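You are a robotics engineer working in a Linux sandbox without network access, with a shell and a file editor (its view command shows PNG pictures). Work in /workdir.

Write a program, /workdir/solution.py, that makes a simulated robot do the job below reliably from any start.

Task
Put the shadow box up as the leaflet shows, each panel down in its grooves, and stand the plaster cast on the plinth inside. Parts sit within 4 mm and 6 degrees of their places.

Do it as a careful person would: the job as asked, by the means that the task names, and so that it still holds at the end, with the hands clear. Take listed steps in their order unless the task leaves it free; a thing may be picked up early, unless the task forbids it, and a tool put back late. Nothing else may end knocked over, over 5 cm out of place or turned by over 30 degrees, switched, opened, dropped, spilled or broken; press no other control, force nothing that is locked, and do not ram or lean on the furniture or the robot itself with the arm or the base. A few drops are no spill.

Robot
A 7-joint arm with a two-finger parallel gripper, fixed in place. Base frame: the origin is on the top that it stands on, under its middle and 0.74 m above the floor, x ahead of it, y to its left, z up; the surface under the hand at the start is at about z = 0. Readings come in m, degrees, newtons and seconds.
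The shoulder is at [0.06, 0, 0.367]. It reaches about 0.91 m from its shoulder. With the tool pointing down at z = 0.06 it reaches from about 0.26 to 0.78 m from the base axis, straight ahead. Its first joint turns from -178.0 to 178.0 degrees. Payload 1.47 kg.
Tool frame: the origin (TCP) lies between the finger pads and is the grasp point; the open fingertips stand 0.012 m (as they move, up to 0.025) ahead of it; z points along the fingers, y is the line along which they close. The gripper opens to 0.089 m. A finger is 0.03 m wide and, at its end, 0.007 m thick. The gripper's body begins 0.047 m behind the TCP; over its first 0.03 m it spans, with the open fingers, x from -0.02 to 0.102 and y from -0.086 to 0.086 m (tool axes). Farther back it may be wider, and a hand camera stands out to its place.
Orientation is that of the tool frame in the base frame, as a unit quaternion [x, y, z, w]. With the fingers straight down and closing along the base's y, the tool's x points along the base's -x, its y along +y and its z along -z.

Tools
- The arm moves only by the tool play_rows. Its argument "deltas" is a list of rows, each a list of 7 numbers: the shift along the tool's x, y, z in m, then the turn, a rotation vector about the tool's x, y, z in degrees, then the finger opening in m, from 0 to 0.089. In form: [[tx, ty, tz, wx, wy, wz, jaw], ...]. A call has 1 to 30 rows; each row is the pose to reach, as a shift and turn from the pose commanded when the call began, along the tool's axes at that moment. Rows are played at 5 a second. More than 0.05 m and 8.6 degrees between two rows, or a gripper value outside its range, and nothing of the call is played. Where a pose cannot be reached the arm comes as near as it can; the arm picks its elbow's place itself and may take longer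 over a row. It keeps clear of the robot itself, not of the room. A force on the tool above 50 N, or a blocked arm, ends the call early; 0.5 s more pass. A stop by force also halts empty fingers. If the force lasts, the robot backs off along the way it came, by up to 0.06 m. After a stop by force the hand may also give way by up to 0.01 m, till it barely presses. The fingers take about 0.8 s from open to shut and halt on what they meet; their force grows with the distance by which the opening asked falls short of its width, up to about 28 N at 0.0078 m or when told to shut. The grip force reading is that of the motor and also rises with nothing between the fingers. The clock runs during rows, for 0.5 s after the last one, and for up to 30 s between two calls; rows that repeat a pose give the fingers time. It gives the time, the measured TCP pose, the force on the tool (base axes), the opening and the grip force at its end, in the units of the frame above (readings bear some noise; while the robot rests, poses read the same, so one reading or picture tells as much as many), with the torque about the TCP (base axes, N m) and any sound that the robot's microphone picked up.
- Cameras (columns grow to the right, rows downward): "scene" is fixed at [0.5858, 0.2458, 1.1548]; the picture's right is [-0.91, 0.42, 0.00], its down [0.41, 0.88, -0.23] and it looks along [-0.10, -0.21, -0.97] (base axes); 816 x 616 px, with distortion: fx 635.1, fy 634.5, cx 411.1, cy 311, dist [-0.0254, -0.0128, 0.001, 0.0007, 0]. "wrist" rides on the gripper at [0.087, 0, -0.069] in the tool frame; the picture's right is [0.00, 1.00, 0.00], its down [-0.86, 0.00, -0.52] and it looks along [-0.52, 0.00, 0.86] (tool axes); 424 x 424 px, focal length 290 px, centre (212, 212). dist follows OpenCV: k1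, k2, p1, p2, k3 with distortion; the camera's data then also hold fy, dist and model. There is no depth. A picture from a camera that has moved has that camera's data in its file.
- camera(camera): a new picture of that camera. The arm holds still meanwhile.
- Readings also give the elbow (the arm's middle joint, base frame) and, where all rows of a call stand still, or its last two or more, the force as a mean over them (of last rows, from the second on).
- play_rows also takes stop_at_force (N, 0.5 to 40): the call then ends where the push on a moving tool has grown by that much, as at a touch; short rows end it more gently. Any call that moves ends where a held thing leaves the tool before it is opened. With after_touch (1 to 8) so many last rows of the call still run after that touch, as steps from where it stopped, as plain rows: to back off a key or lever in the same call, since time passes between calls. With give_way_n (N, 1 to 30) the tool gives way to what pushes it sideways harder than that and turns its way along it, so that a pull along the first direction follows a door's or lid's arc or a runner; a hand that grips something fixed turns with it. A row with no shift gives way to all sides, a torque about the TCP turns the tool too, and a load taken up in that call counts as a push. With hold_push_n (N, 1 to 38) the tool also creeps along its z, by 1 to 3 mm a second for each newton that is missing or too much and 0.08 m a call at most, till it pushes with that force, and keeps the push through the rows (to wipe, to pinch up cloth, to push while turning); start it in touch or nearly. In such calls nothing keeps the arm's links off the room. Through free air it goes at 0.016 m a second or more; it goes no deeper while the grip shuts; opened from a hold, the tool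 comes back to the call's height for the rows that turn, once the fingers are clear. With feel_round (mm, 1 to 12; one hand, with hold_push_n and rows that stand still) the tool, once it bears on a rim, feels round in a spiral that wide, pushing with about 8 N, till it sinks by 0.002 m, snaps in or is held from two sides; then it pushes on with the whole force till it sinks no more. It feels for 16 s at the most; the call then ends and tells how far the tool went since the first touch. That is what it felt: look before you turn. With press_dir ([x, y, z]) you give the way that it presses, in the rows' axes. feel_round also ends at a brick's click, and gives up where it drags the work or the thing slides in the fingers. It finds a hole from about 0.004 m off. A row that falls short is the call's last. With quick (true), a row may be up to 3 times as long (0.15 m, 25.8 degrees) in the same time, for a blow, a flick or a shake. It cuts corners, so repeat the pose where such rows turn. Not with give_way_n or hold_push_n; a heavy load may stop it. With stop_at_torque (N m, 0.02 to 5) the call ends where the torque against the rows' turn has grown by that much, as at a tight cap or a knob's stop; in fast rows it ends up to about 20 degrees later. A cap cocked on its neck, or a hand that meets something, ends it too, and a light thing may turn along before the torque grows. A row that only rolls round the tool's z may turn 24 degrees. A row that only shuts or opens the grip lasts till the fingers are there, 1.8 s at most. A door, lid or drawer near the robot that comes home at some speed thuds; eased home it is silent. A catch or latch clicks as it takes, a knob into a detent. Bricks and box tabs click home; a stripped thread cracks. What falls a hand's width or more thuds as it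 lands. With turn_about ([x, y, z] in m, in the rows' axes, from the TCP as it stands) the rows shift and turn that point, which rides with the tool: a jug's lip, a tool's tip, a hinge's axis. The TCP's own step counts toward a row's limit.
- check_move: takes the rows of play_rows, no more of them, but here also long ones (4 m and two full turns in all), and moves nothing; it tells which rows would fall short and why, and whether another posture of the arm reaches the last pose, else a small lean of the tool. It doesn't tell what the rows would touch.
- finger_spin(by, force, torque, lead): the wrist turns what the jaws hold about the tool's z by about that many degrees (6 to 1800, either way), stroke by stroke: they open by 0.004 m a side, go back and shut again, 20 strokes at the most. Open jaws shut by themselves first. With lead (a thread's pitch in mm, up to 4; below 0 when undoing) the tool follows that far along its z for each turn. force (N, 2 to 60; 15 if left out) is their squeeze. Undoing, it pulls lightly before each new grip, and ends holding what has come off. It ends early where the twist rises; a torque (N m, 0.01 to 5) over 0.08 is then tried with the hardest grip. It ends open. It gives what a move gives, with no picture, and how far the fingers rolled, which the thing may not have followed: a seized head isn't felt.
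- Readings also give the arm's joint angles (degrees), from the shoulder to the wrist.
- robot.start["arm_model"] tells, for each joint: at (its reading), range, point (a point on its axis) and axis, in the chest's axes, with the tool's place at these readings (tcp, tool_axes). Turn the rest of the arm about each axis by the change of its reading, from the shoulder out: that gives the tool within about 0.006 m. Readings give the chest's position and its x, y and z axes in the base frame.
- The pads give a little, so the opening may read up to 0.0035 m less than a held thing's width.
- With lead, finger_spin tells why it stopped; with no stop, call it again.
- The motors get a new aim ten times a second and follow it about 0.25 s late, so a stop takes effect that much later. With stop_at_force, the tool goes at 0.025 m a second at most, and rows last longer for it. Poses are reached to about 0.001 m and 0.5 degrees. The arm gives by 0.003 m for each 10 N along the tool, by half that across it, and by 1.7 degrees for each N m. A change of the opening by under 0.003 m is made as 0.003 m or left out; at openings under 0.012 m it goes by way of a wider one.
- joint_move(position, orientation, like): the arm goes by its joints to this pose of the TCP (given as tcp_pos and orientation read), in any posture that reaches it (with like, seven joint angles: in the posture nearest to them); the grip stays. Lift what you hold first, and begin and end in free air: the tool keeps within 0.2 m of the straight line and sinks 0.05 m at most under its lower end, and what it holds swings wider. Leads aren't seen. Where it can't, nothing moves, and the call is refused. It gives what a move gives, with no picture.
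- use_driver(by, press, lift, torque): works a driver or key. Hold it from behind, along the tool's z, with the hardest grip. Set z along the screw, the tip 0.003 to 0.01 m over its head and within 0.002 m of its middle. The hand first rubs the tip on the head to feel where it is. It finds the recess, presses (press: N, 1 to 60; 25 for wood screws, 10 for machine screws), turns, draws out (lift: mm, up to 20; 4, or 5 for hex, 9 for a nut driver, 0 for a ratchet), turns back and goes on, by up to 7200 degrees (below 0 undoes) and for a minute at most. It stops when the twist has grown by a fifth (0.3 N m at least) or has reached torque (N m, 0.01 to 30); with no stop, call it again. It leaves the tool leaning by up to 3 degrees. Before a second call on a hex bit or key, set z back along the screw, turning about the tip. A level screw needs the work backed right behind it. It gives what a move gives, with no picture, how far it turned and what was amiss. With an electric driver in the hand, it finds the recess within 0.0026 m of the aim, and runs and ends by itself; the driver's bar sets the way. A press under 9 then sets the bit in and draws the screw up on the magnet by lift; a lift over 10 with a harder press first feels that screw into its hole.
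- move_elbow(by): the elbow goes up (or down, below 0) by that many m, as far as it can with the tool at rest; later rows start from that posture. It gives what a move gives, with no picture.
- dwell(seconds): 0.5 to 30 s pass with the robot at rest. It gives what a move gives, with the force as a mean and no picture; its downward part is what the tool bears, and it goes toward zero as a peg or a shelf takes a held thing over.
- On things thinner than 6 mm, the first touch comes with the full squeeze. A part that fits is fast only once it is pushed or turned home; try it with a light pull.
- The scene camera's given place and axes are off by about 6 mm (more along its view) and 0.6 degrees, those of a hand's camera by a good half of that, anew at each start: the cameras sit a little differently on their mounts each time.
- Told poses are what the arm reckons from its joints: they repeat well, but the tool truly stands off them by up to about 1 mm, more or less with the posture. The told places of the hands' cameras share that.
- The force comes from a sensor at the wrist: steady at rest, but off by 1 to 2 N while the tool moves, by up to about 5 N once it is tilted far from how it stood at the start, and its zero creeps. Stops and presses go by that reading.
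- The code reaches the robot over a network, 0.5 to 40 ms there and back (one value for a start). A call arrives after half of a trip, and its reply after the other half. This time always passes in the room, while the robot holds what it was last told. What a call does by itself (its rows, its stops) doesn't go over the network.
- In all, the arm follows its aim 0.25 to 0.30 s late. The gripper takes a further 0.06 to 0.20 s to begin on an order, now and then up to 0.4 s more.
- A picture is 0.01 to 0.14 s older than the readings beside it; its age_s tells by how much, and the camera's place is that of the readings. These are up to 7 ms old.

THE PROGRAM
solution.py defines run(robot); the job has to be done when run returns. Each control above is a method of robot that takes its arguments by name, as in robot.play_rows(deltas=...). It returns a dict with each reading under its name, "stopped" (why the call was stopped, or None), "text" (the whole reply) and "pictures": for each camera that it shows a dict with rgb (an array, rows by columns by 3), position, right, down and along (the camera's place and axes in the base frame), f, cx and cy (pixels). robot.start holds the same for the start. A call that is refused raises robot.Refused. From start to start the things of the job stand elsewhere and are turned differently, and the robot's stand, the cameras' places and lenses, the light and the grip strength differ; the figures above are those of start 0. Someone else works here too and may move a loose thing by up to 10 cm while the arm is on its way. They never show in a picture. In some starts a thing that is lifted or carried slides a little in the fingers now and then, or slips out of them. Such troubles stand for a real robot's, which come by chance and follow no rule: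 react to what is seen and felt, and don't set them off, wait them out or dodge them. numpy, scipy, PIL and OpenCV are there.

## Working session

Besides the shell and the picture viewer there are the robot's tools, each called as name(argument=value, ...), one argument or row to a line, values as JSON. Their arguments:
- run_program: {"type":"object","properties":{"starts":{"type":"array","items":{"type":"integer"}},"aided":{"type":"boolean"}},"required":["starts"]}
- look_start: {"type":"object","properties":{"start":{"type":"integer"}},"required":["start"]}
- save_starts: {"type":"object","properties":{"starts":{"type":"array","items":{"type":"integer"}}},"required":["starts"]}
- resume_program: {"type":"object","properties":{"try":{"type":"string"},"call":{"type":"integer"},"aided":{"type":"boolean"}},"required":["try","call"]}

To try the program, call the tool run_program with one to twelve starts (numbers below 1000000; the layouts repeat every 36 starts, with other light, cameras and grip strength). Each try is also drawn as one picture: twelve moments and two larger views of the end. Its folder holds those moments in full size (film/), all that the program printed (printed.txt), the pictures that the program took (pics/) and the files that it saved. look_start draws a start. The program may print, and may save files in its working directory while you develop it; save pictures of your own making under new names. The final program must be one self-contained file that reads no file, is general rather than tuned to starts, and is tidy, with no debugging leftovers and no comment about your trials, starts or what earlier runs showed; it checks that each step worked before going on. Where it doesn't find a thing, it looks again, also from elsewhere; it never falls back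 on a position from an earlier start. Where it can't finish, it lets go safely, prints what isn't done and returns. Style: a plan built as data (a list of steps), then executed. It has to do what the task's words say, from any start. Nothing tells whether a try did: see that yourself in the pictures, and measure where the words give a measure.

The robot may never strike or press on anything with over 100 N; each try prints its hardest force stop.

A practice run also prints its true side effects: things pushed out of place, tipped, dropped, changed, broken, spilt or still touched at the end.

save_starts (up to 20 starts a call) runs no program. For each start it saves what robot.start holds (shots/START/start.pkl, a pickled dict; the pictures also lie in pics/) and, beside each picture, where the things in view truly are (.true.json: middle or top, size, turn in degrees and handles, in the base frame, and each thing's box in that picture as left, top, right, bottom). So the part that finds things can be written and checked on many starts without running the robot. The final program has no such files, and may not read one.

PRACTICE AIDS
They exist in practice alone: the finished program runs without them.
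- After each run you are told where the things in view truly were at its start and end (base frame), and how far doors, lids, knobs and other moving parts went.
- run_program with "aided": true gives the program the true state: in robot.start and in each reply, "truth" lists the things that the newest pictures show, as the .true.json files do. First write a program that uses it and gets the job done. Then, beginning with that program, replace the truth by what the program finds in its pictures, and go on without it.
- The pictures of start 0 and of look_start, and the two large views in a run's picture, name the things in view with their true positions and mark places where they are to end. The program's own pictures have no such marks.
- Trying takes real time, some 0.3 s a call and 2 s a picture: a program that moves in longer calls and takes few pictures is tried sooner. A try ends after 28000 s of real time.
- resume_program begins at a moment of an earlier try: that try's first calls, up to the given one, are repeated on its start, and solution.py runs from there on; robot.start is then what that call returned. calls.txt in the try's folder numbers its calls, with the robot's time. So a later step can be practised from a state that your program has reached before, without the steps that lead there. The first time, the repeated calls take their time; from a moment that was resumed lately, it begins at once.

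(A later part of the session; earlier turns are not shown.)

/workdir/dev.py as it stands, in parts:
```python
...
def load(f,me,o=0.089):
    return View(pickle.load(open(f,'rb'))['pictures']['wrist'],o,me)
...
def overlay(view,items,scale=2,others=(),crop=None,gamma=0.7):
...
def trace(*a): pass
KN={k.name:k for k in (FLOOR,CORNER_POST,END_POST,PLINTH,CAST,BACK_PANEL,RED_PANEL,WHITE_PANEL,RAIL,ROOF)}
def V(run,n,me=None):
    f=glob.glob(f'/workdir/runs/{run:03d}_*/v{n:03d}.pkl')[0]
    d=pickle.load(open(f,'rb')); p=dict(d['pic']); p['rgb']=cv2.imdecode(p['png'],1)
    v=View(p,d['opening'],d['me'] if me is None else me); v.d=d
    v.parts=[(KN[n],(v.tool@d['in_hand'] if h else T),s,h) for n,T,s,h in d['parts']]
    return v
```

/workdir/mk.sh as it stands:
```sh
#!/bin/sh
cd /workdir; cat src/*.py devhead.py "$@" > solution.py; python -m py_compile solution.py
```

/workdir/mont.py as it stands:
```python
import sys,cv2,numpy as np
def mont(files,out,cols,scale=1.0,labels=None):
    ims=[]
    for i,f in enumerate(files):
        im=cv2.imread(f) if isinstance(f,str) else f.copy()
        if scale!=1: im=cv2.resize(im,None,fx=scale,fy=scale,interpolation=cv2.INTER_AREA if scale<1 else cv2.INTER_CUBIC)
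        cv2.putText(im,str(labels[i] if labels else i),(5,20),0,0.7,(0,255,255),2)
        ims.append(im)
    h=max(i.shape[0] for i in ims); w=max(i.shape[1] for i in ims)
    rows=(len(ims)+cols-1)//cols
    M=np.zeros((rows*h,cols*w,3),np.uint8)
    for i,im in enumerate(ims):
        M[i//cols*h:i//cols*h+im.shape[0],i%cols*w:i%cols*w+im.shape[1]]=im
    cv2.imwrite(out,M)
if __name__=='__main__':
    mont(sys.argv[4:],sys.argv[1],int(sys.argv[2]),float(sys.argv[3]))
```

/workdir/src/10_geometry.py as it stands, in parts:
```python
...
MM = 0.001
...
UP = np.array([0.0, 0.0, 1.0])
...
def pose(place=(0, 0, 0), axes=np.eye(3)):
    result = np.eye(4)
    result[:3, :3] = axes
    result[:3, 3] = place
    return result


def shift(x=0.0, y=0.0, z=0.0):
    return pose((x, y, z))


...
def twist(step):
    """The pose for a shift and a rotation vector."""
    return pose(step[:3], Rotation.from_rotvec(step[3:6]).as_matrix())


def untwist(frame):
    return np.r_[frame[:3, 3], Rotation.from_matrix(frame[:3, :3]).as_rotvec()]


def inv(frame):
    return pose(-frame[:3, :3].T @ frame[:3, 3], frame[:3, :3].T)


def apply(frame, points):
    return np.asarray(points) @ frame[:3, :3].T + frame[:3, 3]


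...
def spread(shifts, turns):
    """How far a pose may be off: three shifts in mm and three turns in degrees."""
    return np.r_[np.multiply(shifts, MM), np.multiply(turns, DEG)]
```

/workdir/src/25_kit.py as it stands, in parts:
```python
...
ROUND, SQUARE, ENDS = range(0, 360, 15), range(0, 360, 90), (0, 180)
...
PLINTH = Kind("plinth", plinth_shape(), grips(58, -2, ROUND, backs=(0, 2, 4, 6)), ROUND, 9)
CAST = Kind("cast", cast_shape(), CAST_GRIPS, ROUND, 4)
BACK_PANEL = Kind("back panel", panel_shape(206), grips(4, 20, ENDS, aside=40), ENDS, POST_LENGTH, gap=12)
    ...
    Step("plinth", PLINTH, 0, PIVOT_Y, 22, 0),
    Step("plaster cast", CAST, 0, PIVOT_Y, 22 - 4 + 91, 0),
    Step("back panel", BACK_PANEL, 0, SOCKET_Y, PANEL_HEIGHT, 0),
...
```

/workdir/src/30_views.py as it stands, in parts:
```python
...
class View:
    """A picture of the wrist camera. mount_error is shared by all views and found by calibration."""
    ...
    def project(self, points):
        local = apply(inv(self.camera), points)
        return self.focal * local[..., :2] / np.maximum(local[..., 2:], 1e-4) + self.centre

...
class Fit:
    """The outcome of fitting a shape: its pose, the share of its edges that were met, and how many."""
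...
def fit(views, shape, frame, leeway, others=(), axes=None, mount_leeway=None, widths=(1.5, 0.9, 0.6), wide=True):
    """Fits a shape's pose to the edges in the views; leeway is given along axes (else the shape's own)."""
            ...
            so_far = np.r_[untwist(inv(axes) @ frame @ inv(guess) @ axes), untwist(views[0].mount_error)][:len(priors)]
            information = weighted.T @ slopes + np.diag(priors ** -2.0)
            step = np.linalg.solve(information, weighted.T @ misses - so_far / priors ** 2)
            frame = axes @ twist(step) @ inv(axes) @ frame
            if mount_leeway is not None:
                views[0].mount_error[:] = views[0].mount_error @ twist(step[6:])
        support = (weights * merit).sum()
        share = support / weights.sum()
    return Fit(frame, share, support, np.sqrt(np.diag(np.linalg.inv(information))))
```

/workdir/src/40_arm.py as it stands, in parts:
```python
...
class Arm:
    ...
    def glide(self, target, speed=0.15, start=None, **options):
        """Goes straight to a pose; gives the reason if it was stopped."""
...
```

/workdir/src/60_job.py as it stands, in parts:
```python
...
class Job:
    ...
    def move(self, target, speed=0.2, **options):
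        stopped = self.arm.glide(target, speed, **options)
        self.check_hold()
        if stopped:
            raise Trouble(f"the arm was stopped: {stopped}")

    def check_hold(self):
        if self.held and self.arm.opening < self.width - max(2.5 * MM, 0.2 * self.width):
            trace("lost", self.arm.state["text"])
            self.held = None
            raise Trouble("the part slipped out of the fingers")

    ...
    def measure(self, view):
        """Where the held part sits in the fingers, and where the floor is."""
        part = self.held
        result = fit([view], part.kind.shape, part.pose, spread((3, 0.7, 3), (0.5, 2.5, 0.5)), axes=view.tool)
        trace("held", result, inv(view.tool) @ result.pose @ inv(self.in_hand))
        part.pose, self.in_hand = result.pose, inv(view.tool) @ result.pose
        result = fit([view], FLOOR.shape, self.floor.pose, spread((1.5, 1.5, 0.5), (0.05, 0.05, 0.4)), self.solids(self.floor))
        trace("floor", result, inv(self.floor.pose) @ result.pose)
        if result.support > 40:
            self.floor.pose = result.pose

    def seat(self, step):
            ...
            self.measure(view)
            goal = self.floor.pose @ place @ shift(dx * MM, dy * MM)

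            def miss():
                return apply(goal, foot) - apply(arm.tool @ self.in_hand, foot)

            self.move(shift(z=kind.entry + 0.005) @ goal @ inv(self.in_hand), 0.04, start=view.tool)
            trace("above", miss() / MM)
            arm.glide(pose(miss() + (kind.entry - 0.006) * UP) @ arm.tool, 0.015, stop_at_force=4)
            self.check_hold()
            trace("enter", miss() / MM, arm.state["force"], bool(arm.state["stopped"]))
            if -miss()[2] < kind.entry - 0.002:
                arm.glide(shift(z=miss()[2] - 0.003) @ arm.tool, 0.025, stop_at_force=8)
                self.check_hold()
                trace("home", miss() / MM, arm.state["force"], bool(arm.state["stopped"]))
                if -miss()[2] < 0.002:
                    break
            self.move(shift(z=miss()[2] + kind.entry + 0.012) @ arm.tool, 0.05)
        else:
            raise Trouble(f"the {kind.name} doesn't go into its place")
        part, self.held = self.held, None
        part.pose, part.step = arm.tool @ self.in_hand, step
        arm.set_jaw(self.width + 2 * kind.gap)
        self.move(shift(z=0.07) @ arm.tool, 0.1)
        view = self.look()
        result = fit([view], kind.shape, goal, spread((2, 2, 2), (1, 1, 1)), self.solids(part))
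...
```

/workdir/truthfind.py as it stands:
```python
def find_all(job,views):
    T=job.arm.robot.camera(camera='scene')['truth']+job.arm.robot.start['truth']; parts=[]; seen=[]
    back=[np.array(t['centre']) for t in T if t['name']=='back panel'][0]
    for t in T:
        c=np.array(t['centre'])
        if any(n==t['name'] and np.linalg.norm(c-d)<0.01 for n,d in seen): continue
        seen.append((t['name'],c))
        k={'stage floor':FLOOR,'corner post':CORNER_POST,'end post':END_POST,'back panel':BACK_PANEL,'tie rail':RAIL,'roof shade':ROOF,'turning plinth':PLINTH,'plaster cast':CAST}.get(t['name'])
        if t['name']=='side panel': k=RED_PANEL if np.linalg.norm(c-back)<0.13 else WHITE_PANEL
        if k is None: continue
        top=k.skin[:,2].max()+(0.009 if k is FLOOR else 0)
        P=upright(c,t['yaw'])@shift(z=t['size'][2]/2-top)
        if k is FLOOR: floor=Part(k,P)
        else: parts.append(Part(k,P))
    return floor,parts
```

View /workdir/tmp/a.png

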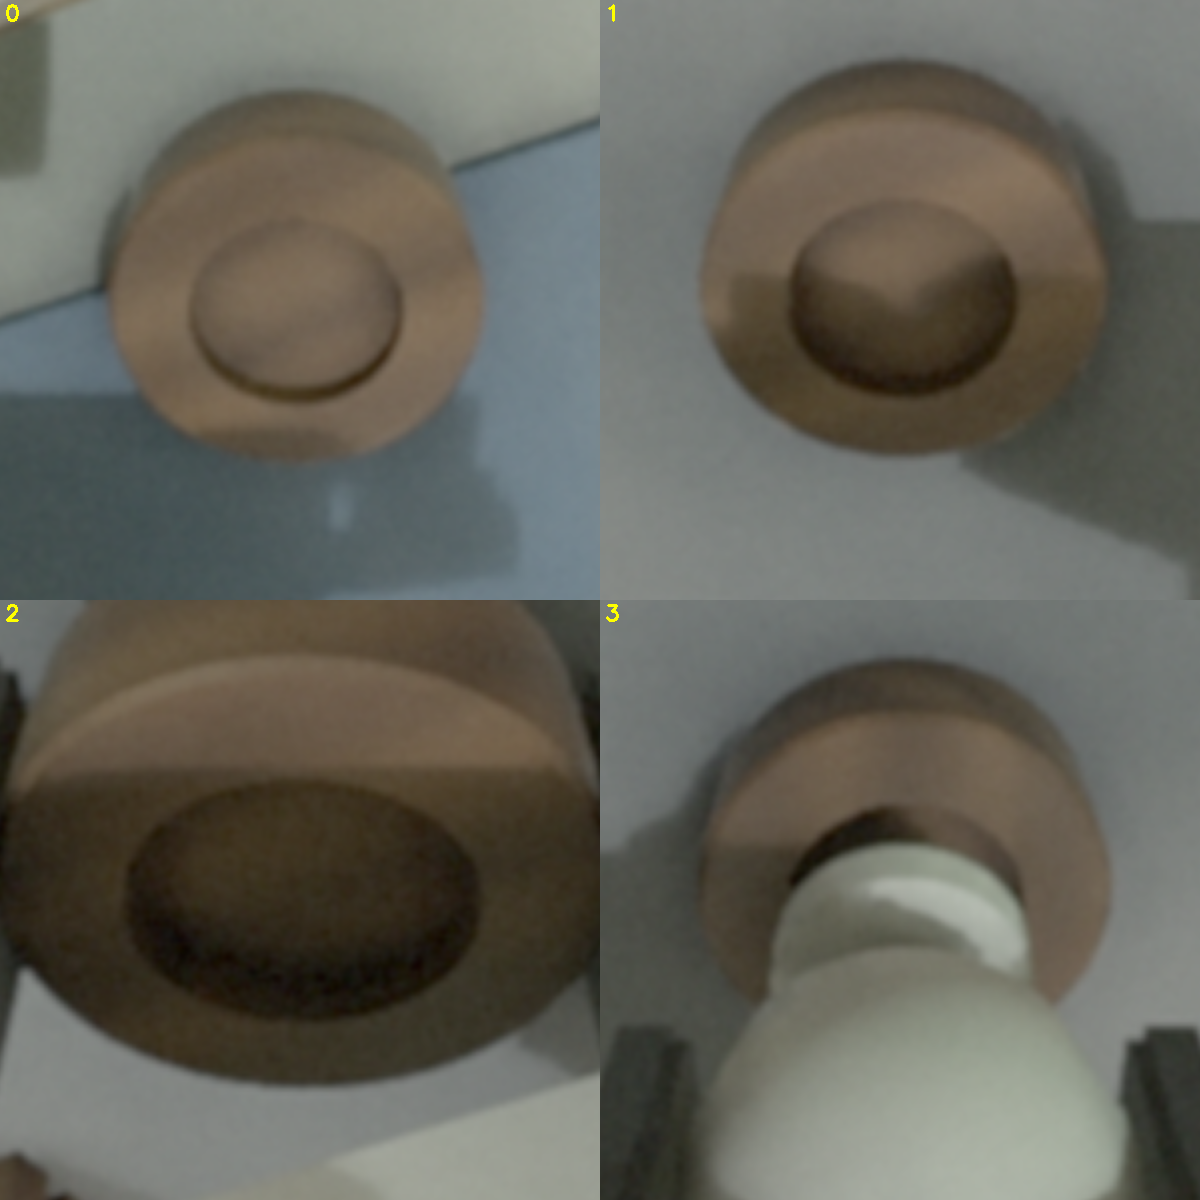

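```bash
cd /workdir && python - <<'EOF'
s=open('src/30_views.py').read()
s=s.replace("return Fit(frame, share, support, np.sqrt","return Fit(twist(untwist(frame)), share, support, np.sqrt")
open('src/30_views.py','w').write(s)
s=open('src/25_kit.py').read()
s=s.replace("CAST_GRIPS, ROUND, 4)","CAST_GRIPS, ROUND, 3)").replace("22 - 4 + 91","22 - 3 + 91")
open('src/25_kit.py','w').write(s)
s=open('src/60_job.py').read()
old=s[s.index("            arm.glide(pose(miss() + (kind.entry - 0.006)"):s.index("            self.move(shift(z=miss()[2] + kind.entry + 0.012)")]
new='''            blocked = arm.glide(pose(miss() + (kind.entry - 0.005) * UP) @ arm.tool, 0.01, stop_at_force=3)
            self.check_hold()
            trace("enter", miss() / MM, arm.state["force"], bool(arm.state["stopped"]))
            if not blocked:
                arm.glide(shift(z=miss()[2] - 0.003) @ arm.tool, 0.025, stop_at_force=8)
                self.check_hold()
                trace("home", miss() / MM, arm.state["force"], bool(arm.state["stopped"]))
            if -miss()[2] < (0.003 if kind is CAST else 0.002):
                break
'''
s=s.replace(old,new)
s=s.replace("spread((1.5, 1.5, 0.5), (0.05, 0.05, 0.4))","spread((1.5, 1.5, 0.05), (0.02, 0.02, 0.4))")
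open('src/60_job.py','w').write(s)
EOF
./mk.sh truthfind.py
```

```text
(no output)
```

run_program(
  starts=[0,6],
  aided=true,
)

```text
start 0: the program ran to its end; ended at 410 s after 279 calls; force stops 0; side effects: stage rail1 is still touched; picture: runs/010_start0/film.png
truly, at the start (base frame, m): stage floor middle [0.412, 0.066, 0.014], turned 59.0 degrees; corner post middle [0.797, -0.126, 0.099], turned 136.0 degrees; corner post middle [0.707, -0.219, 0.099], turned 136.0 degrees; end post middle [0.752, -0.173, 0.099], turned 136.0 degrees; end post middle [0.661, -0.265, 0.099], turned 136.0 degrees; back panel middle [0.104, 0.353, 0.083], turned -137.0 degrees; side panel middle [0.166, 0.287, 0.083], turned -137.0 degrees; side panel middle [0.227, 0.221, 0.083], turned -137.0 degrees; tie rail middle [0.7, -0.138, 0.011], turned 46.0 degrees; tie rail middle [0.643, -0.115, 0.011], turned -134.0 degrees; roof shade middle [0.575, -0.076, 0.017], turned -134.0 degrees; turning plinth middle [0.35, 0.37, 0.017], turned 143.0 degrees; plaster cast middle [0.222, 0.497, 0.052], turned 5.0 degrees; leaflet middle [0.289, -0.328, 0.133], turned 134.0 degrees; parts board middle [0.639, -0.139, 0.011], turned 136.0 degrees
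truly, at the end (base frame, m): stage floor middle [0.412, 0.066, 0.014], turned 59.0 degrees; corner post middle [0.399, 0.203, 0.097], turned -31.0 degrees; end post middle [0.54, 0.12, 0.097], turned -121.0 degrees; end post middle [0.418, -0.065, 0.096], turned -121.0 degrees; back panel middle [0.343, 0.107, 0.092], turned -120.0 degrees; side panel middle [0.356, -0.029, 0.093], turned 149.0 degrees; side panel middle [0.474, 0.163, 0.1], turned 148.0 degrees; tie rail middle [0.357, -0.027, 0.174], turned -32.0 degrees; tie rail middle [0.471, 0.164, 0.206], turned 149.0 degrees; roof shade middle [0.575, -0.076, 0.017], turned -134.0 degrees; turning plinth middle [0.422, 0.06, 0.029], turned 119.0 degrees; plaster cast middle [0.423, 0.06, 0.08], turned -30.0 degrees; parts board middle [0.193, 0.316, 0.014], turned 133.0 degrees; parts board middle [0.639, -0.139, 0.011], turned 136.0 degrees
 held: share 0.83 sup 119 [-0.32  0.03 -0.12  0.08  0.64  0.02]
  t369 v46 floor: share 0.51 sup 67 [-2.86 -0.18 -0.    0.   -0.    0.16]
  t370 v46 above: [ -0.42   0.34 -25.06]
  t372 v46 enter: [ -0.68  -0.6  -20.16] [-0.1, -0.5, -0.4] True
  t373 v47 held: share 0.84 sup 119 [-0.    0.02 -0.02  0.06  0.14  0.  ]
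  t373 v47 floor: share 0.60 sup 76 [ 3.48  0.23  0.02 -0.   -0.   -0.11]
  t374 v47 above: [  0.06   0.19 -25.29]
  t376 v47 enter: [ -0.32   0.04 -15.39] [-0.2, 0.0, 0.9] False
  t377 v47 home: [-0.52 -0.16 -7.99] [-0.1, 0.0, -0.2] True
  t378 v48 held: share 0.77 sup 127 [-0.07  0.03 -0.18  0.06  0.49  0.02]
  t378 v48 floor: share 0.53 sup 68 [-3.61  0.2   0.01 -0.   -0.    0.27]
  t380 v48 above: [ -0.09  -0.06 -25.28]
  t381 v48 enter: [ -0.03   0.17 -14.68] [0.1, -0.6, -0.3] False
  t383 v48 home: [-0.03 -0.33 -6.98] [-0.1, 0.0, -0.3] True
  t384 v49 held: share 0.79 sup 131 [ 0.02  0.02 -0.05  0.04  0.16  0.02]
  t384 v49 floor: share 0.61 sup 75 [-0.12 -0.37  0.01 -0.   -0.   -0.23]
  t385 v49 above: [ -0.23   0.56 -24.7 ]
  t387 v49 enter: [  0.37  -0.34 -14.8 ] [0.0, -0.5, -0.2] False
  t388 v49 home: [-0.02 -0.64 -6.5 ] [-0.3, 0.2, 0.8] True
  t389 v50 held: share 0.77 sup 127 [-0.18  0.   -0.15  0.05  0.37 -0.02]
  t389 v50 floor: share 0.55 sup 68 [ 4.16 -0.34 -0.02  0.01 -0.    0.11]
  t390 v50 above: [  0.07   0.84 -24.62]
  t392 v50 enter: [  0.07  -0.56 -15.12] [0.0, 0.1, 0.3] False
  t393 v50 home: [-0.23 -1.46 -6.32] [-0.2, -0.2, 0.7] True
  t394 v51 held: share 0.77 sup 127 [-0.26  0.   -0.14  0.    0.75 -0.02]
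  t394 v51 floor: share 0.64 sup 78 [-2.69  0.53  0.   -0.   -0.   -0.07]
  t396 v51 above: [  0.35   0.03 -24.69]
  t397 v51 enter: [ -0.15   0.33 -14.69] [0.1, -0.4, 0.0] False
  t399 v51 home: [-1.1  -0.23 -6.3 ] [-0.4, -0.6, 0.8] True
  t400 v52 held: share 0.80 sup 131 [-0.22  0.03 -0.07  0.08  0.53  0.01]
  t400 v52 floor: share 0.55 sup 69 [ 1.31 -0.41 -0.02  0.   -0.    0.2 ]
  t401 v52 above: [  0.1   -0.12 -25.65]
  t403 v52 enter: [  0.3   -0.02 -14.55] [0.0, -0.3, 0.0] False
  t404 v52 home: [-1.23 -0.19 -6.36] [-0.4, 0.2, 1.0] True
  t405 v53 held: share 0.79 sup 130 [-0.25 -0.   -0.11 -0.03  0.55 -0.02]
  t405 v53 floor: share 0.53 sup 66 [ 1.54 -0.31 -0.01  0.    0.   -0.37]
  t406 v53 above: [ -0.99  -0.73 -24.38]
  t408 v53 enter: [ -0.15   0.36 -15.48] [-0.1, -0.3, -0.5] False
  t409 v53 home: [-0.95  0.36 -6.28] [-0.1, -0.3, 1.1] True
not done: right tie rail the tie rail doesn't go into its place

start 6: the program ran to its end; ended at 341 s after 190 calls; force stops 0; side effects: stage back is still touched; picture: runs/010_start6/film.png
truly, at the start (base frame, m): stage floor middle [0.368, -0.227, 0.014], turned -23.0 degrees; corner post middle [0.492, -0.634, 0.099], turned 90.0 degrees; corner post middle [0.362, -0.634, 0.099], turned 90.0 degrees; end post middle [0.427, -0.634, 0.099], turned 90.0 degrees; end post middle [0.297, -0.633, 0.099], turned 90.0 degrees; back panel middle [0.33, 0.151, 0.083], turned 179.0 degrees; side panel middle [0.329, 0.061, 0.083], turned 179.0 degrees; side panel middle [0.328, -0.029, 0.083], turned 179.0 degrees; tie rail middle [0.363, -0.573, 0.011], turned 165.0 degrees; tie rail middle [0.392, -0.516, 0.011], turned 180.0 degrees; roof shade middle [0.373, -0.44, 0.017], turned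 180.0 degrees; turning plinth middle [0.456, -0.029, 0.017], turned -143.0 degrees; plaster cast middle [0.501, 0.117, 0.052], turned -31.0 degrees; leaflet middle [-0.014, -0.441, 0.133], turned 106.0 degrees; parts board middle [0.372, -0.53, 0.011], turned 90.0 degrees
truly, at the end (base frame, m): stage floor middle [0.368, -0.227, 0.014], turned -23.0 degrees; corner post middle [0.497, -0.204, 0.096], turned -113.0 degrees; corner post middle [0.294, -0.118, 0.096], turned -23.0 degrees; end post middle [0.441, -0.337, 0.096], turned 157.0 degrees; end post middle [0.238, -0.251, 0.096], turned 157.0 degrees; back panel middle [0.395, -0.162, 0.258], turned 157.0 degrees; side panel middle [0.329, 0.061, 0.083], turned 179.0 degrees; side panel middle [0.328, -0.029, 0.083], turned 179.0 degrees; tie rail middle [0.363, -0.573, 0.011], turned 165.0 degrees; tie rail middle [0.392, -0.516, 0.011], turned 180.0 degrees; roof shade middle [0.373, -0.44, 0.017], turned 180.0 degrees; turning plinth middle [0.363, -0.239, 0.029], turned 52.0 degrees; plaster cast middle [0.389, -0.187, 0.045], turned 160.0 degrees; parts board middle [0.369, 0.063, 0.014], turned 89.0 degrees
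0.02]
  t253 v30 floor: share 0.69 sup 109 [-0.43 -0.16 -0.02  0.   -0.   -0.01]
  t254 v30 above: [  -0.73    0.69 -155.37]
  t256 v30 enter: [   0.06    0.22 -144.59] [0.7, 0.0, -0.6] False
  t262 v30 home: [ -0.69   0.08 -26.71] [0.5, 0.0, -0.4] True
  t265 v31 held: share 0.71 sup 59 [ 0.72  0.03 -0.15  0.06 -1.77 -0.01]
  t265 v31 floor: share 0.73 sup 121 [ 0.28 -0.18 -0.01  0.    0.    0.01]
  t266 v31 above: [   0.47    0.36 -155.6 ]
  t268 v31 enter: [  -0.16    0.08 -144.49] [0.4, -0.1, -0.9] False
  t274 v31 home: [ -0.56  -0.12 -26.89] [-0.2, 0.2, 0.7] True
  t277 v32 held: share 0.70 sup 58 [ 0.16 -0.01 -0.4  -0.1  -0.26 -0.02]
  t277 v32 floor: share 0.67 sup 108 [ 0.02  0.38 -0.01  0.    0.    0.01]
  t278 v32 above: [  -1.      1.08 -155.22]
  t280 v32 enter: [  -0.05   -0.41 -146.45] [0.4, 0.6, 1.2] False
  t285 v32 home: [ -0.55  -1.08 -26.81] [0.4, 0.2, -0.4] True
  t289 v33 held: share 0.71 sup 55 [ 0.52 -0.01  0.11  0.09 -1.38  0.03]
  t289 v33 floor: share 0.68 sup 110 [-0.04 -0.28 -0.02  0.   -0.    0.07]
  t290 v33 above: [   0.13    0.22 -154.68]
  t291 v33 enter: [   0.13   -0.18 -144.58] [0.4, 0.2, -0.6] False
  t297 v33 home: [ -1.47  -0.28 -26.18] [0.0, -0.3, -0.6] True
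  t300 v34 held: share 0.74 sup 55 [ 0.52 -0.04 -0.38 -0.22 -1.52 -0.04]
  t300 v34 floor: share 0.64 sup 100 [-0.22 -0.11 -0.02  0.   -0.   -0.03]
  t302 v34 above: [  -0.81    0.09 -155.2 ]
  t304 v34 enter: [   0.3     0.79 -146.45] [0.1, 0.3, 0.9] True
  t305 v35 held: share 0.73 sup 53 [ 0.13  0.03 -0.06 -0.   -0.17 -0.02]
  t305 v35 floor: share 0.72 sup 99 [-0.32  0.2  -0.01  0.   -0.    0.09]
  t306 v35 above: [   0.18   -0.18 -155.18]
  t307 v35 enter: [   0.05    0.14 -144.48] [0.0, 0.0, -0.6] False
  t313 v35 home: [ -0.67   1.07 -26.51] [0.6, -0.1, -0.6] True
  t316 v36 held: share 0.68 sup 44 [ 0.79  0.02 -0.29  0.07 -1.84  0.02]
  t316 v36 floor: share 0.73 sup 111 [ 0.36 -0.12 -0.01  0.    0.   -0.1 ]
  t318 v36 above: [   0.72    0.08 -155.05]
  t319 v36 enter: [   0.07    0.23 -144.32] [0.1, -0.2, -0.8] False
  t325 v36 home: [ -0.5    0.12 -25.92] [0.3, -0.2, -0.9] True
  t329 v37 held: share 0.69 sup 42 [ 0.73 -0.07 -0.44 -0.1  -1.78  0.02]
  t329 v37 floor: share 0.69 sup 92 [-0.1  -0.17 -0.01  0.    0.    0.13]
  t330 v37 above: [  -0.12    0.55 -155.28]
  t332 v37 enter: [   0.38   -0.15 -144.68] [0.1, 0.3, -1.0] False
  t337 v37 home: [ -0.14   0.09 -27.25] [0.2, 0.1, 0.4] True
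not done: back panel the back panel doesn't go into its place
```

```bash
cd /workdir && sed -n '/== plinth/,/v47/p' runs/010_start0/printed.txt | cut -c1-130 | grep -v "choose\|grip" ; echo; sed -n '/== plinth/,/v30/p' runs/010_start6/printed.txt | cut -c1-130 | grep -v "choose\|grip"; grep -h "enter" runs/010_start*/printed.txt | head -4;  sed -n '1,/== plinth/p' runs/010_start6/printed.txt | grep "cal\|enter\|home\|check"
```

```text
== plinth
  t156 v20 pick: share 0.67 sup 111 [ 2.1   1.84 -1.2   0.   -0.62 -0.01]
  t168 v21 held: share 0.40 sup 65 [-0.28  0.05 -0.96 -0.42  1.41  0.01]
  t168 v21 floor: share 0.71 sup 68 [ 0.85  1.12 -0.05 -0.01 -0.    0.1 ]
  t170 v21 above: [ -0.7   -1.14 -14.17]
  t172 v21 enter: [-0.3   0.16 -4.17] [0.1, -0.3, 0.2] False
  t173 v21 home: [ 0.1  -0.14  0.83] [0.3, -0.2, 1.2] True
  t176 v22 check: share 0.63 sup 82 [-0.41 -0.46 -0.51 -0.02 -0.03  0.  ]
== plaster cast
  t185 v23 pick: share 0.71 sup 73 [-3.45  0.42 -1.63 -1.18  0.92  0.02]
  t198 v24 held: share 0.48 sup 66 [ 1.58 -0.61  0.35  0.45  0.44 -0.01]
  t198 v24 floor: share 0.57 sup 93 [-0.4   0.32 -0.07 -0.01  0.   -0.01]
  t200 v24 above: [ 0.31  0.88 -7.79]
  t202 v24 enter: [-0.09  0.48 -1.19] [0.1, -0.1, -0.7] True
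  t205 v25 check: share 0.82 sup 71 [ 1.44  0.58 -2.26 -0.25 -0.22 -0.  ]
== back panel
  t209 v26 pick: share 0.44 sup 88 [ 0.75  1.   -1.23 -2.01 -0.11  0.31]
  t220 v27 held: share 0.81 sup 96 [-2.54 -0.34  5.34 -0.07  5.1  -0.3 ]
  t220 v27 floor: share 0.73 sup 102 [-0.26 -0.46 -0.02  0.   -0.    0.05]
  t222 v27 above: [  -0.92    0.09 -155.09]
  t224 v27 enter: [  -0.06    0.79 -147.66] [0.6, -0.1, -0.9] True
  t225 v28 held: share 0.78 sup 98 [-0.39  0.03  0.32 -0.04  0.33 -0.04]
  t225 v28 floor: share 0.72 sup 118 [ 0.14 -0.35 -0.02  0.   -0.    0.06]
  t226 v28 above: [  -0.63   -0.23 -154.7 ]
  t227 v28 enter: [  -0.63    0.07 -144.7 ] [0.3, -0.1, -0.7] False
  t234 v28 home: [0.1  0.3  2.63] [1.2, 0.4, 0.0] False
  t237 v29 check: share 0.41 sup 53 [ 0.13 -0.22 -6.58 -0.03 -0.42 -0.23]
== red panel
  t241 v30 pick: share 0.68 sup 54 [ 0.89 -0.02 -1.76 -1.43 -0.2   0.45]
  t253 v31 held: share 0.60 sup 58 [ 0.07 -0.41  8.89 -0.06 -0.59 -0.09]
  t253 v31 floor: share 0.62 sup 84 [-0.67  0.74 -0.01  0.    0.   -0.17]
  t254 v31 above: [   0.36    0.05 -155.32]
  t256 v31 enter: [   0.35   -0.09 -144.62] [0.4, -0.2, -0.1] False
  t262 v31 home: [-0.85  0.03  3.18] [0.1, 0.1, -0.4] False
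  t265 v32 check: share 0.56 sup 53 [-0.01  0.02 -2.78 -0.01  0.37  0.18]
== white panel
  t269 v33 pick: share 0.63 sup 90 [-0.15  0.14 -1.58 -1.64  0.07  0.5 ]
  t280 v34 held: share 0.67 sup 62 [-0.22 -0.77 11.97 -0.03  0.13 -0.11]
  t280 v34 floor: share 0.50 sup 60 [ 0.12 -1.1   0.   -0.   -0.    0.09]
  t281 v34 above: [  -0.81   -0.16 -154.36]
  t283 v34 enter: [   0.79   -0.06 -145.46] [0.2, 0.1, -0.2] False
  t284 v34 home: [  -0.01   -0.26 -136.06] [-0.1, -0.4, -0.4] True
  t285 v35 held: share 0.67 sup 52 [-0.    0.58  9.74  0.12 -0.83 -0.46]
  t285 v35 floor: share 0.44 sup 56 [-0.14 -2.6   0.   -0.   -0.   -0.96]
  t286 v35 above: [  -0.78    0.64 -154.73]
  t288 v35 enter: [   0.32    0.34 -145.23] [0.2, -0.2, -0.2] False
  t290 v35 home: [  -0.87   -0.33 -126.83] [0.1, 0.0, -0.6] True
  t291 v36 held: share 0.67 sup 53 [-0.23  0.22  2.03 -0.01  0.67 -0.2 ]
  t291 v36 floor: share 0.54 sup 55 [ 1.56  1.97  0.    0.   -0.    0.88]
  t292 v36 above: [  -0.81    0.7  -154.39]
  t294 v36 enter: [  -0.31   -0.7  -145.19] [0.4, -0.1, -0.4] False
  t296 v36 home: [  -0.31   -1.1  -123.69] [0.2, -0.2, -0.1] True
  t297 v37 held: share 0.71 sup 52 [ 0.27  0.06  2.83  0.01 -1.14 -0.04]
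  t297 v37 floor: share 0.40 sup 51 [-1.09 -0.94  0.    0.   -0.   -0.62]
  t298 v37 above: [  -0.34   -0.59 -154.37]
  t299 v37 enter: [  -0.04    0.41 -144.77] [0.0, 0.0, -0.1] False
  t302 v37 home: [  -1.83   -0.01 -121.47] [0.1, -0.2, 0.0] True
  t303 v38 held: share 0.69 sup 54 [-0.26 -0.02 -1.24 -0.02  0.81  0.  ]
  t303 v38 floor: share 0.37 sup 47 [ 2.6  -0.78 -0.    0.   -0.   -0.37]
  t304 v38 above: [  -1.     -0.78 -154.17]
  t306 v38 enter: [   0.2    -0.28 -144.87] [0.3, -0.3, -0.2] False
  t312 v38 home: [-0.19  0.6   2.83] [0.3, -0.6, 0.1] False
  t315 v39 check: share 0.70 sup 65 [ 0.04  0.02 -3.7   0.02 -0.26 -0.3 ]
== left tie rail
  t322 v40 pick: share 0.96 sup 175 [ 0.04  1.37 -0.85  0.02  0.36  0.43]
  t335 v41 held: share 0.87 sup 122 [-0.61 -0.14 -0.45  0.    0.19 -0.34]
  t335 v41 floor: share 0.48 sup 35 [-1.12  1.02  0.   -0.    0.    0.27]
  t336 v41 above: [ -0.54   0.36 -24.73]
  t338 v41 enter: [ -0.14   0.16 -15.13] [0.1, -0.3, -0.2] False
  t340 v41 home: [-0.74  0.13 -0.44] [0.4, -0.5, 1.2] True
  t342 v42 check: share 0.93 sup 157 [1.68 0.14 0.32 0.02 1.   0.03]
== right tie rail
  t347 v43 pick: share 0.96 sup 173 [-0.41 -1.3  -0.96  0.05  0.27 -0.14]
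  t362 v44 held: share 0.85 sup 118 [-0.15 -0.41 -0.75 -0.02  0.23  0.29]
  t362 v44 floor: share 0.65 sup 91 [-0.58  3.57  0.   -0.    0.    0.86]
  t363 v44 above: [  0.03   0.3  -24.83]
  t365 v44 enter: [ -0.02  -0.02 -19.63] [-0.3, -0.4, 0.6] True
  t366 v45 held: share 0.84 sup 116 [-0.   -0.02 -0.02 -0.04  0.06  0.03]
  t366 v45 floor: share 0.56 sup 70 [ 3.45 -0.55 -0.    0.   -0.    0.16]
  t367 v45 above: [ -0.66  -0.1  -25.91]
  t368 v45 enter: [ -0.21  -0.52 -19.  ] [-0.3, -0.3, -0.3] True
  t369 v46 held: share 0.83 sup 119 [-0.32  0.03 -0.12  0.08  0.64  0.02]
  t369 v46 floor: share 0.51 sup 67 [-2.86 -0.18 -0.    0.   -0.    0.16]
  t370 v46 above: [ -0.42   0.34 -25.06]
  t372 v46 enter: [ -0.68  -0.6  -20.16] [-0.1, -0.5, -0.4] True
  t373 v47 held: share 0.84 sup 119 [-0.    0.02 -0.02  0.06  0.14  0.  ]

== plinth
  t160 v21 pick: share 0.68 sup 110 [-0.7   0.27 -0.97 -0.21  0.53  0.  ]
  t176 v22 held: share 0.51 sup 79 [-0.62  0.1  -1.07 -0.1   2.15  0.01]
  t176 v22 floor: share 0.69 sup 46 [ 0.99  0.84 -0.02  0.    0.    0.69]
  t178 v22 above: [  0.61  -0.45 -13.58]
  t179 v22 enter: [ 0.31  0.45 -4.08] [-0.9, 0.7, 0.0] False
  t181 v22 home: [0.61 0.25 0.42] [0.1, 0.2, 1.3] True
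  t183 v23 check: share 0.68 sup 89 [-0.63  0.07 -0.64 -0.55 -2.41  0.01]
== plaster cast
  t193 v24 pick: share 0.77 sup 81 [ 0.3  -1.45 -0.55 -0.11  0.03  0.  ]
  t207 v25 held: share 0.53 sup 58 [ 0.36 -0.06  0.32 -0.03 -1.48 -0.  ]
  t207 v25 floor: share 0.69 sup 68 [-1.47 -0.65 -0.08 -0.   -0.01 -0.38]
  t209 v25 above: [ 0.09 -0.66 -8.87]
  t210 v25 enter: [-0.51  0.44 -2.07] [0.4, 0.7, 0.1] True
  t213 v26 check: share 0.26 sup 24 [ 2.95  1.97 -1.52  1.39  0.79  0.  ]
== back panel
  t217 v27 pick: share 0.49 sup 99 [-0.04  3.11 -0.64 -1.85 -0.25  0.7 ]
  t229 v28 held: share 0.75 sup 76 [-0.44  0.    2.35  0.03 -0.07 -0.03]
  t229 v28 floor: share 0.68 sup 103 [ 0.74  0.76 -0.02  0.   -0.   -0.3 ]
  t230 v28 above: [   0.39    0.49 -155.39]
  t232 v28 enter: [  -0.51   -0.11 -145.09] [0.2, 0.2, -0.9] False
  t238 v28 home: [ -1.27  -0.05 -26.91] [-0.1, 0.1, -0.6] True
  t241 v29 held: share 0.73 sup 71 [ 0.32 -0.02  0.37 -0.09 -0.86 -0.01]
  t241 v29 floor: share 0.73 sup 116 [ 0.79 -0.01 -0.01  0.    0.   -0.03]
  t242 v29 above: [  -0.26   -0.03 -154.97]
  t244 v29 enter: [   0.79   -0.09 -144.68] [0.4, 0.5, -0.4] False
  t250 v29 home: [ -0.41   0.61 -26.18] [0.3, 0.1, 0.4] True
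  t253 v30 held: share 0.70 sup 66 [ 0.69  0.04 -0.6   0.14 -1.59  0.02]
  t50 v9 enter: [-0.78  0.51 -8.98] [0.6, 0.2, -0.5] False
  t79 v12 enter: [-0.24  0.12 -9.48] [0.5, -0.2, -0.4] False
  t108 v15 enter: [-0.63  0.16 -8.58] [0.1, 0.1, -0.4] False
  t137 v18 enter: [-0.46  0.02 -9.04] [0.3, 0.0, -0.1] False
  t23 v7 cal: share 0.72 sup 933 [-0.74 -2.07  0.04  0.22 -0.16 -0.07]
  t50 v9 enter: [ 0.21  0.62 -9.66] [-0.2, -0.2, 0.1] False
  t52 v9 home: [-0.62  0.83  1.14] [-0.1, -0.4, 3.5] False
  t54 v10 check: share 0.77 sup 92 [ 0.27 -0.4   0.13 -0.32  0.02  0.02]
  t80 v12 enter: [-0.22  0.42 -8.89] [0.6, -0.3, 0.1] False
  t81 v12 home: [-0.46  0.18  1.41] [-0.3, 0.7, 3.1] False
  t84 v13 check: share 0.79 sup 56 [ 0.87  0.59  0.01  0.19 -0.09  0.  ]
  t109 v15 enter: [ -0.94   1.85 -19.57] [0.1, 0.3, -0.5] True
  t112 v16 enter: [ 0.29 -0.12 -9.26] [0.5, 0.5, -0.2] False
  t114 v16 home: [ 0.41  0.42 -0.16] [0.2, -0.1, 0.8] True
  t117 v17 check: share 0.89 sup 132 [ 0.3   0.3  -0.25 -0.24 -0.05 -0.18]
  t145 v19 enter: [-0.34 -0.21 -9.32] [0.3, 0.1, -0.7] False
  t146 v19 home: [-1.37  0.27  0.08] [-0.6, 1.7, 5.4] False
  t149 v20 check: share 0.81 sup 68 [-0.38 -0.44  0.04 -0.07 -0.16 -0.06]
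```

```bash
cd /workdir && grep -h grip runs/010_start0/printed.txt | cut -c1-60 | tr '\n' ' '; python - <<'EOF'
from dev import *
ims=[]
for n in (27,28,31,34,35,38):
    f=f'/workdir/runs/010_start0/v{n:03d}.pkl'
    d=pickle.load(open(f,'rb')); p=dict(d['pic']); p['rgb']=cv2.imdecode(p['png'],1)
    v=View(p,d['opening'],d['me'])
    ims.append(overlay(v,[],1.2,gamma=0.6))
mont(ims,'tmp/a.png',3)
EOF
sed -i 's|def V(run,n,me=None):|def V(run,n,me=None):\n    run="%03d_*"%run if isinstance(run,int) else "%03d_start%d"%run|; s|runs/{run:03d}_\*/v|runs/{run}/v|' dev.py; tail -7 dev.py
```

```text
  t40 v8 grip: 0.0241 [-0.1, -0.7, -0.7]   t67 v11 grip: 0.0241 [0.2, -0.2, 0.3]   t98 v14 grip: 0.0241 [0.3, 0.1, 0.6]   t126 v17 grip: 0.0241 [0.1, -0.1, 0.7]   t161 v20 grip: 0.0580 [0.2, 0.0, 0.2]   t191 v23 grip: 0.0454 [-0.1, -1.2, 2.8]   t215 v26 grip: 0.0040 [1.3, -1.0, 0.2]   t247 v30 grip: 0.0040 [0.2, 0.0, 0.2]   t274 v33 grip: 0.0040 [0.0, -0.5, 0.0]   t328 v40 grip: 0.0241 [0.1, -0.2, -0.2]   t352 v43 grip: 0.0241 [0.0, -0.1, 0.0] def V(run,n,me=None):
    run="%03d_*"%run if isinstance(run,int) else "%03d_start%d"%run
    f=glob.glob(f'/workdir/runs/{run}/v{n:03d}.pkl')[0]
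    d=pickle.load(open(f,'rb')); p=dict(d['pic']); p['rgb']=cv2.imdecode(p['png'],1)
    v=View(p,d['opening'],d['me'] if me is None else me); v.d=d
    v.parts=[(KN[n],(v.tool@d['in_hand'] if h else T),s,h) for n,T,s,h in d['parts']]
    return v
```

View /workdir/tmp/a.png

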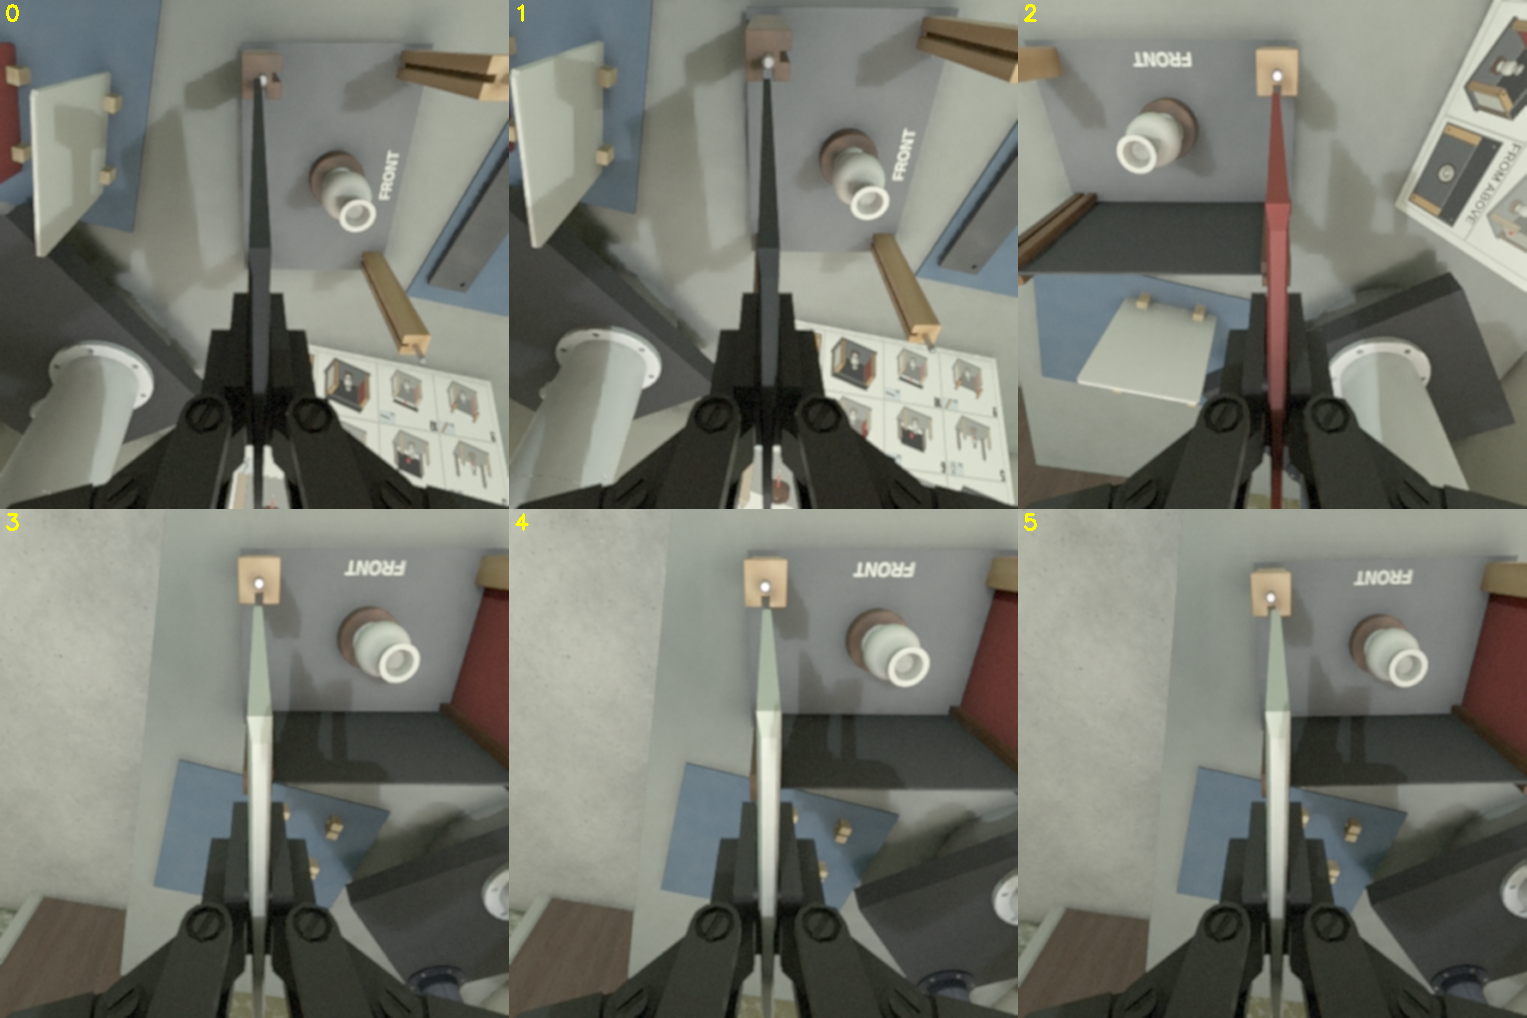

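```bash
cd /workdir && python - <<'EOF'
from dev import *
ims=[]
for run,n in (((10,0),23),((10,0),24),((10,0),25),((10,6),24),((10,6),25),((10,0),34)):
    v=V(run,n)
    P=[p for p in v.parts if p[0] is CAST][0]
    T=P[1]
    r=fit([v],CAST.shape,T,spread((3,3,2),(1,1,0.01)))
    print(r.share,untwist(inv(T)@r.pose)/U)
    c=v.project(apply(r.pose,[0,0,-0.05])); h=110 if P[3] else 75
    im=overlay(v,[(CAST.shape,r.pose)],4,crop=(max(0,c[0]-h),max(0,c[1]-h),c[0]+h,c[1]+h),gamma=0.8)
    ims.append(cv2.resize(im,(540,540),interpolation=cv2.INTER_AREA))
mont(ims,'tmp/a.png',3)
EOF
```

```text
0.7112456165690595 [-3.48  0.41 -1.68 -1.2   0.91  0.  ]
0.48340329871387105 [ 1.01  0.94 -0.32  0.61 -0.13 -0.  ]
0.7583516264372951 [ 0.95  0.26 -4.32 -0.37  1.53 -0.  ]
0.7719056903735203 [ 0.31 -1.46 -0.55 -0.11  0.03  0.  ]
0.5287190315365925 [-0.67  1.01 -0.38 -1.21 -0.73  0.  ]
0.9177286246080316 [ 1.06  0.18 -3.74 -0.9   0.42  0.  ]
```

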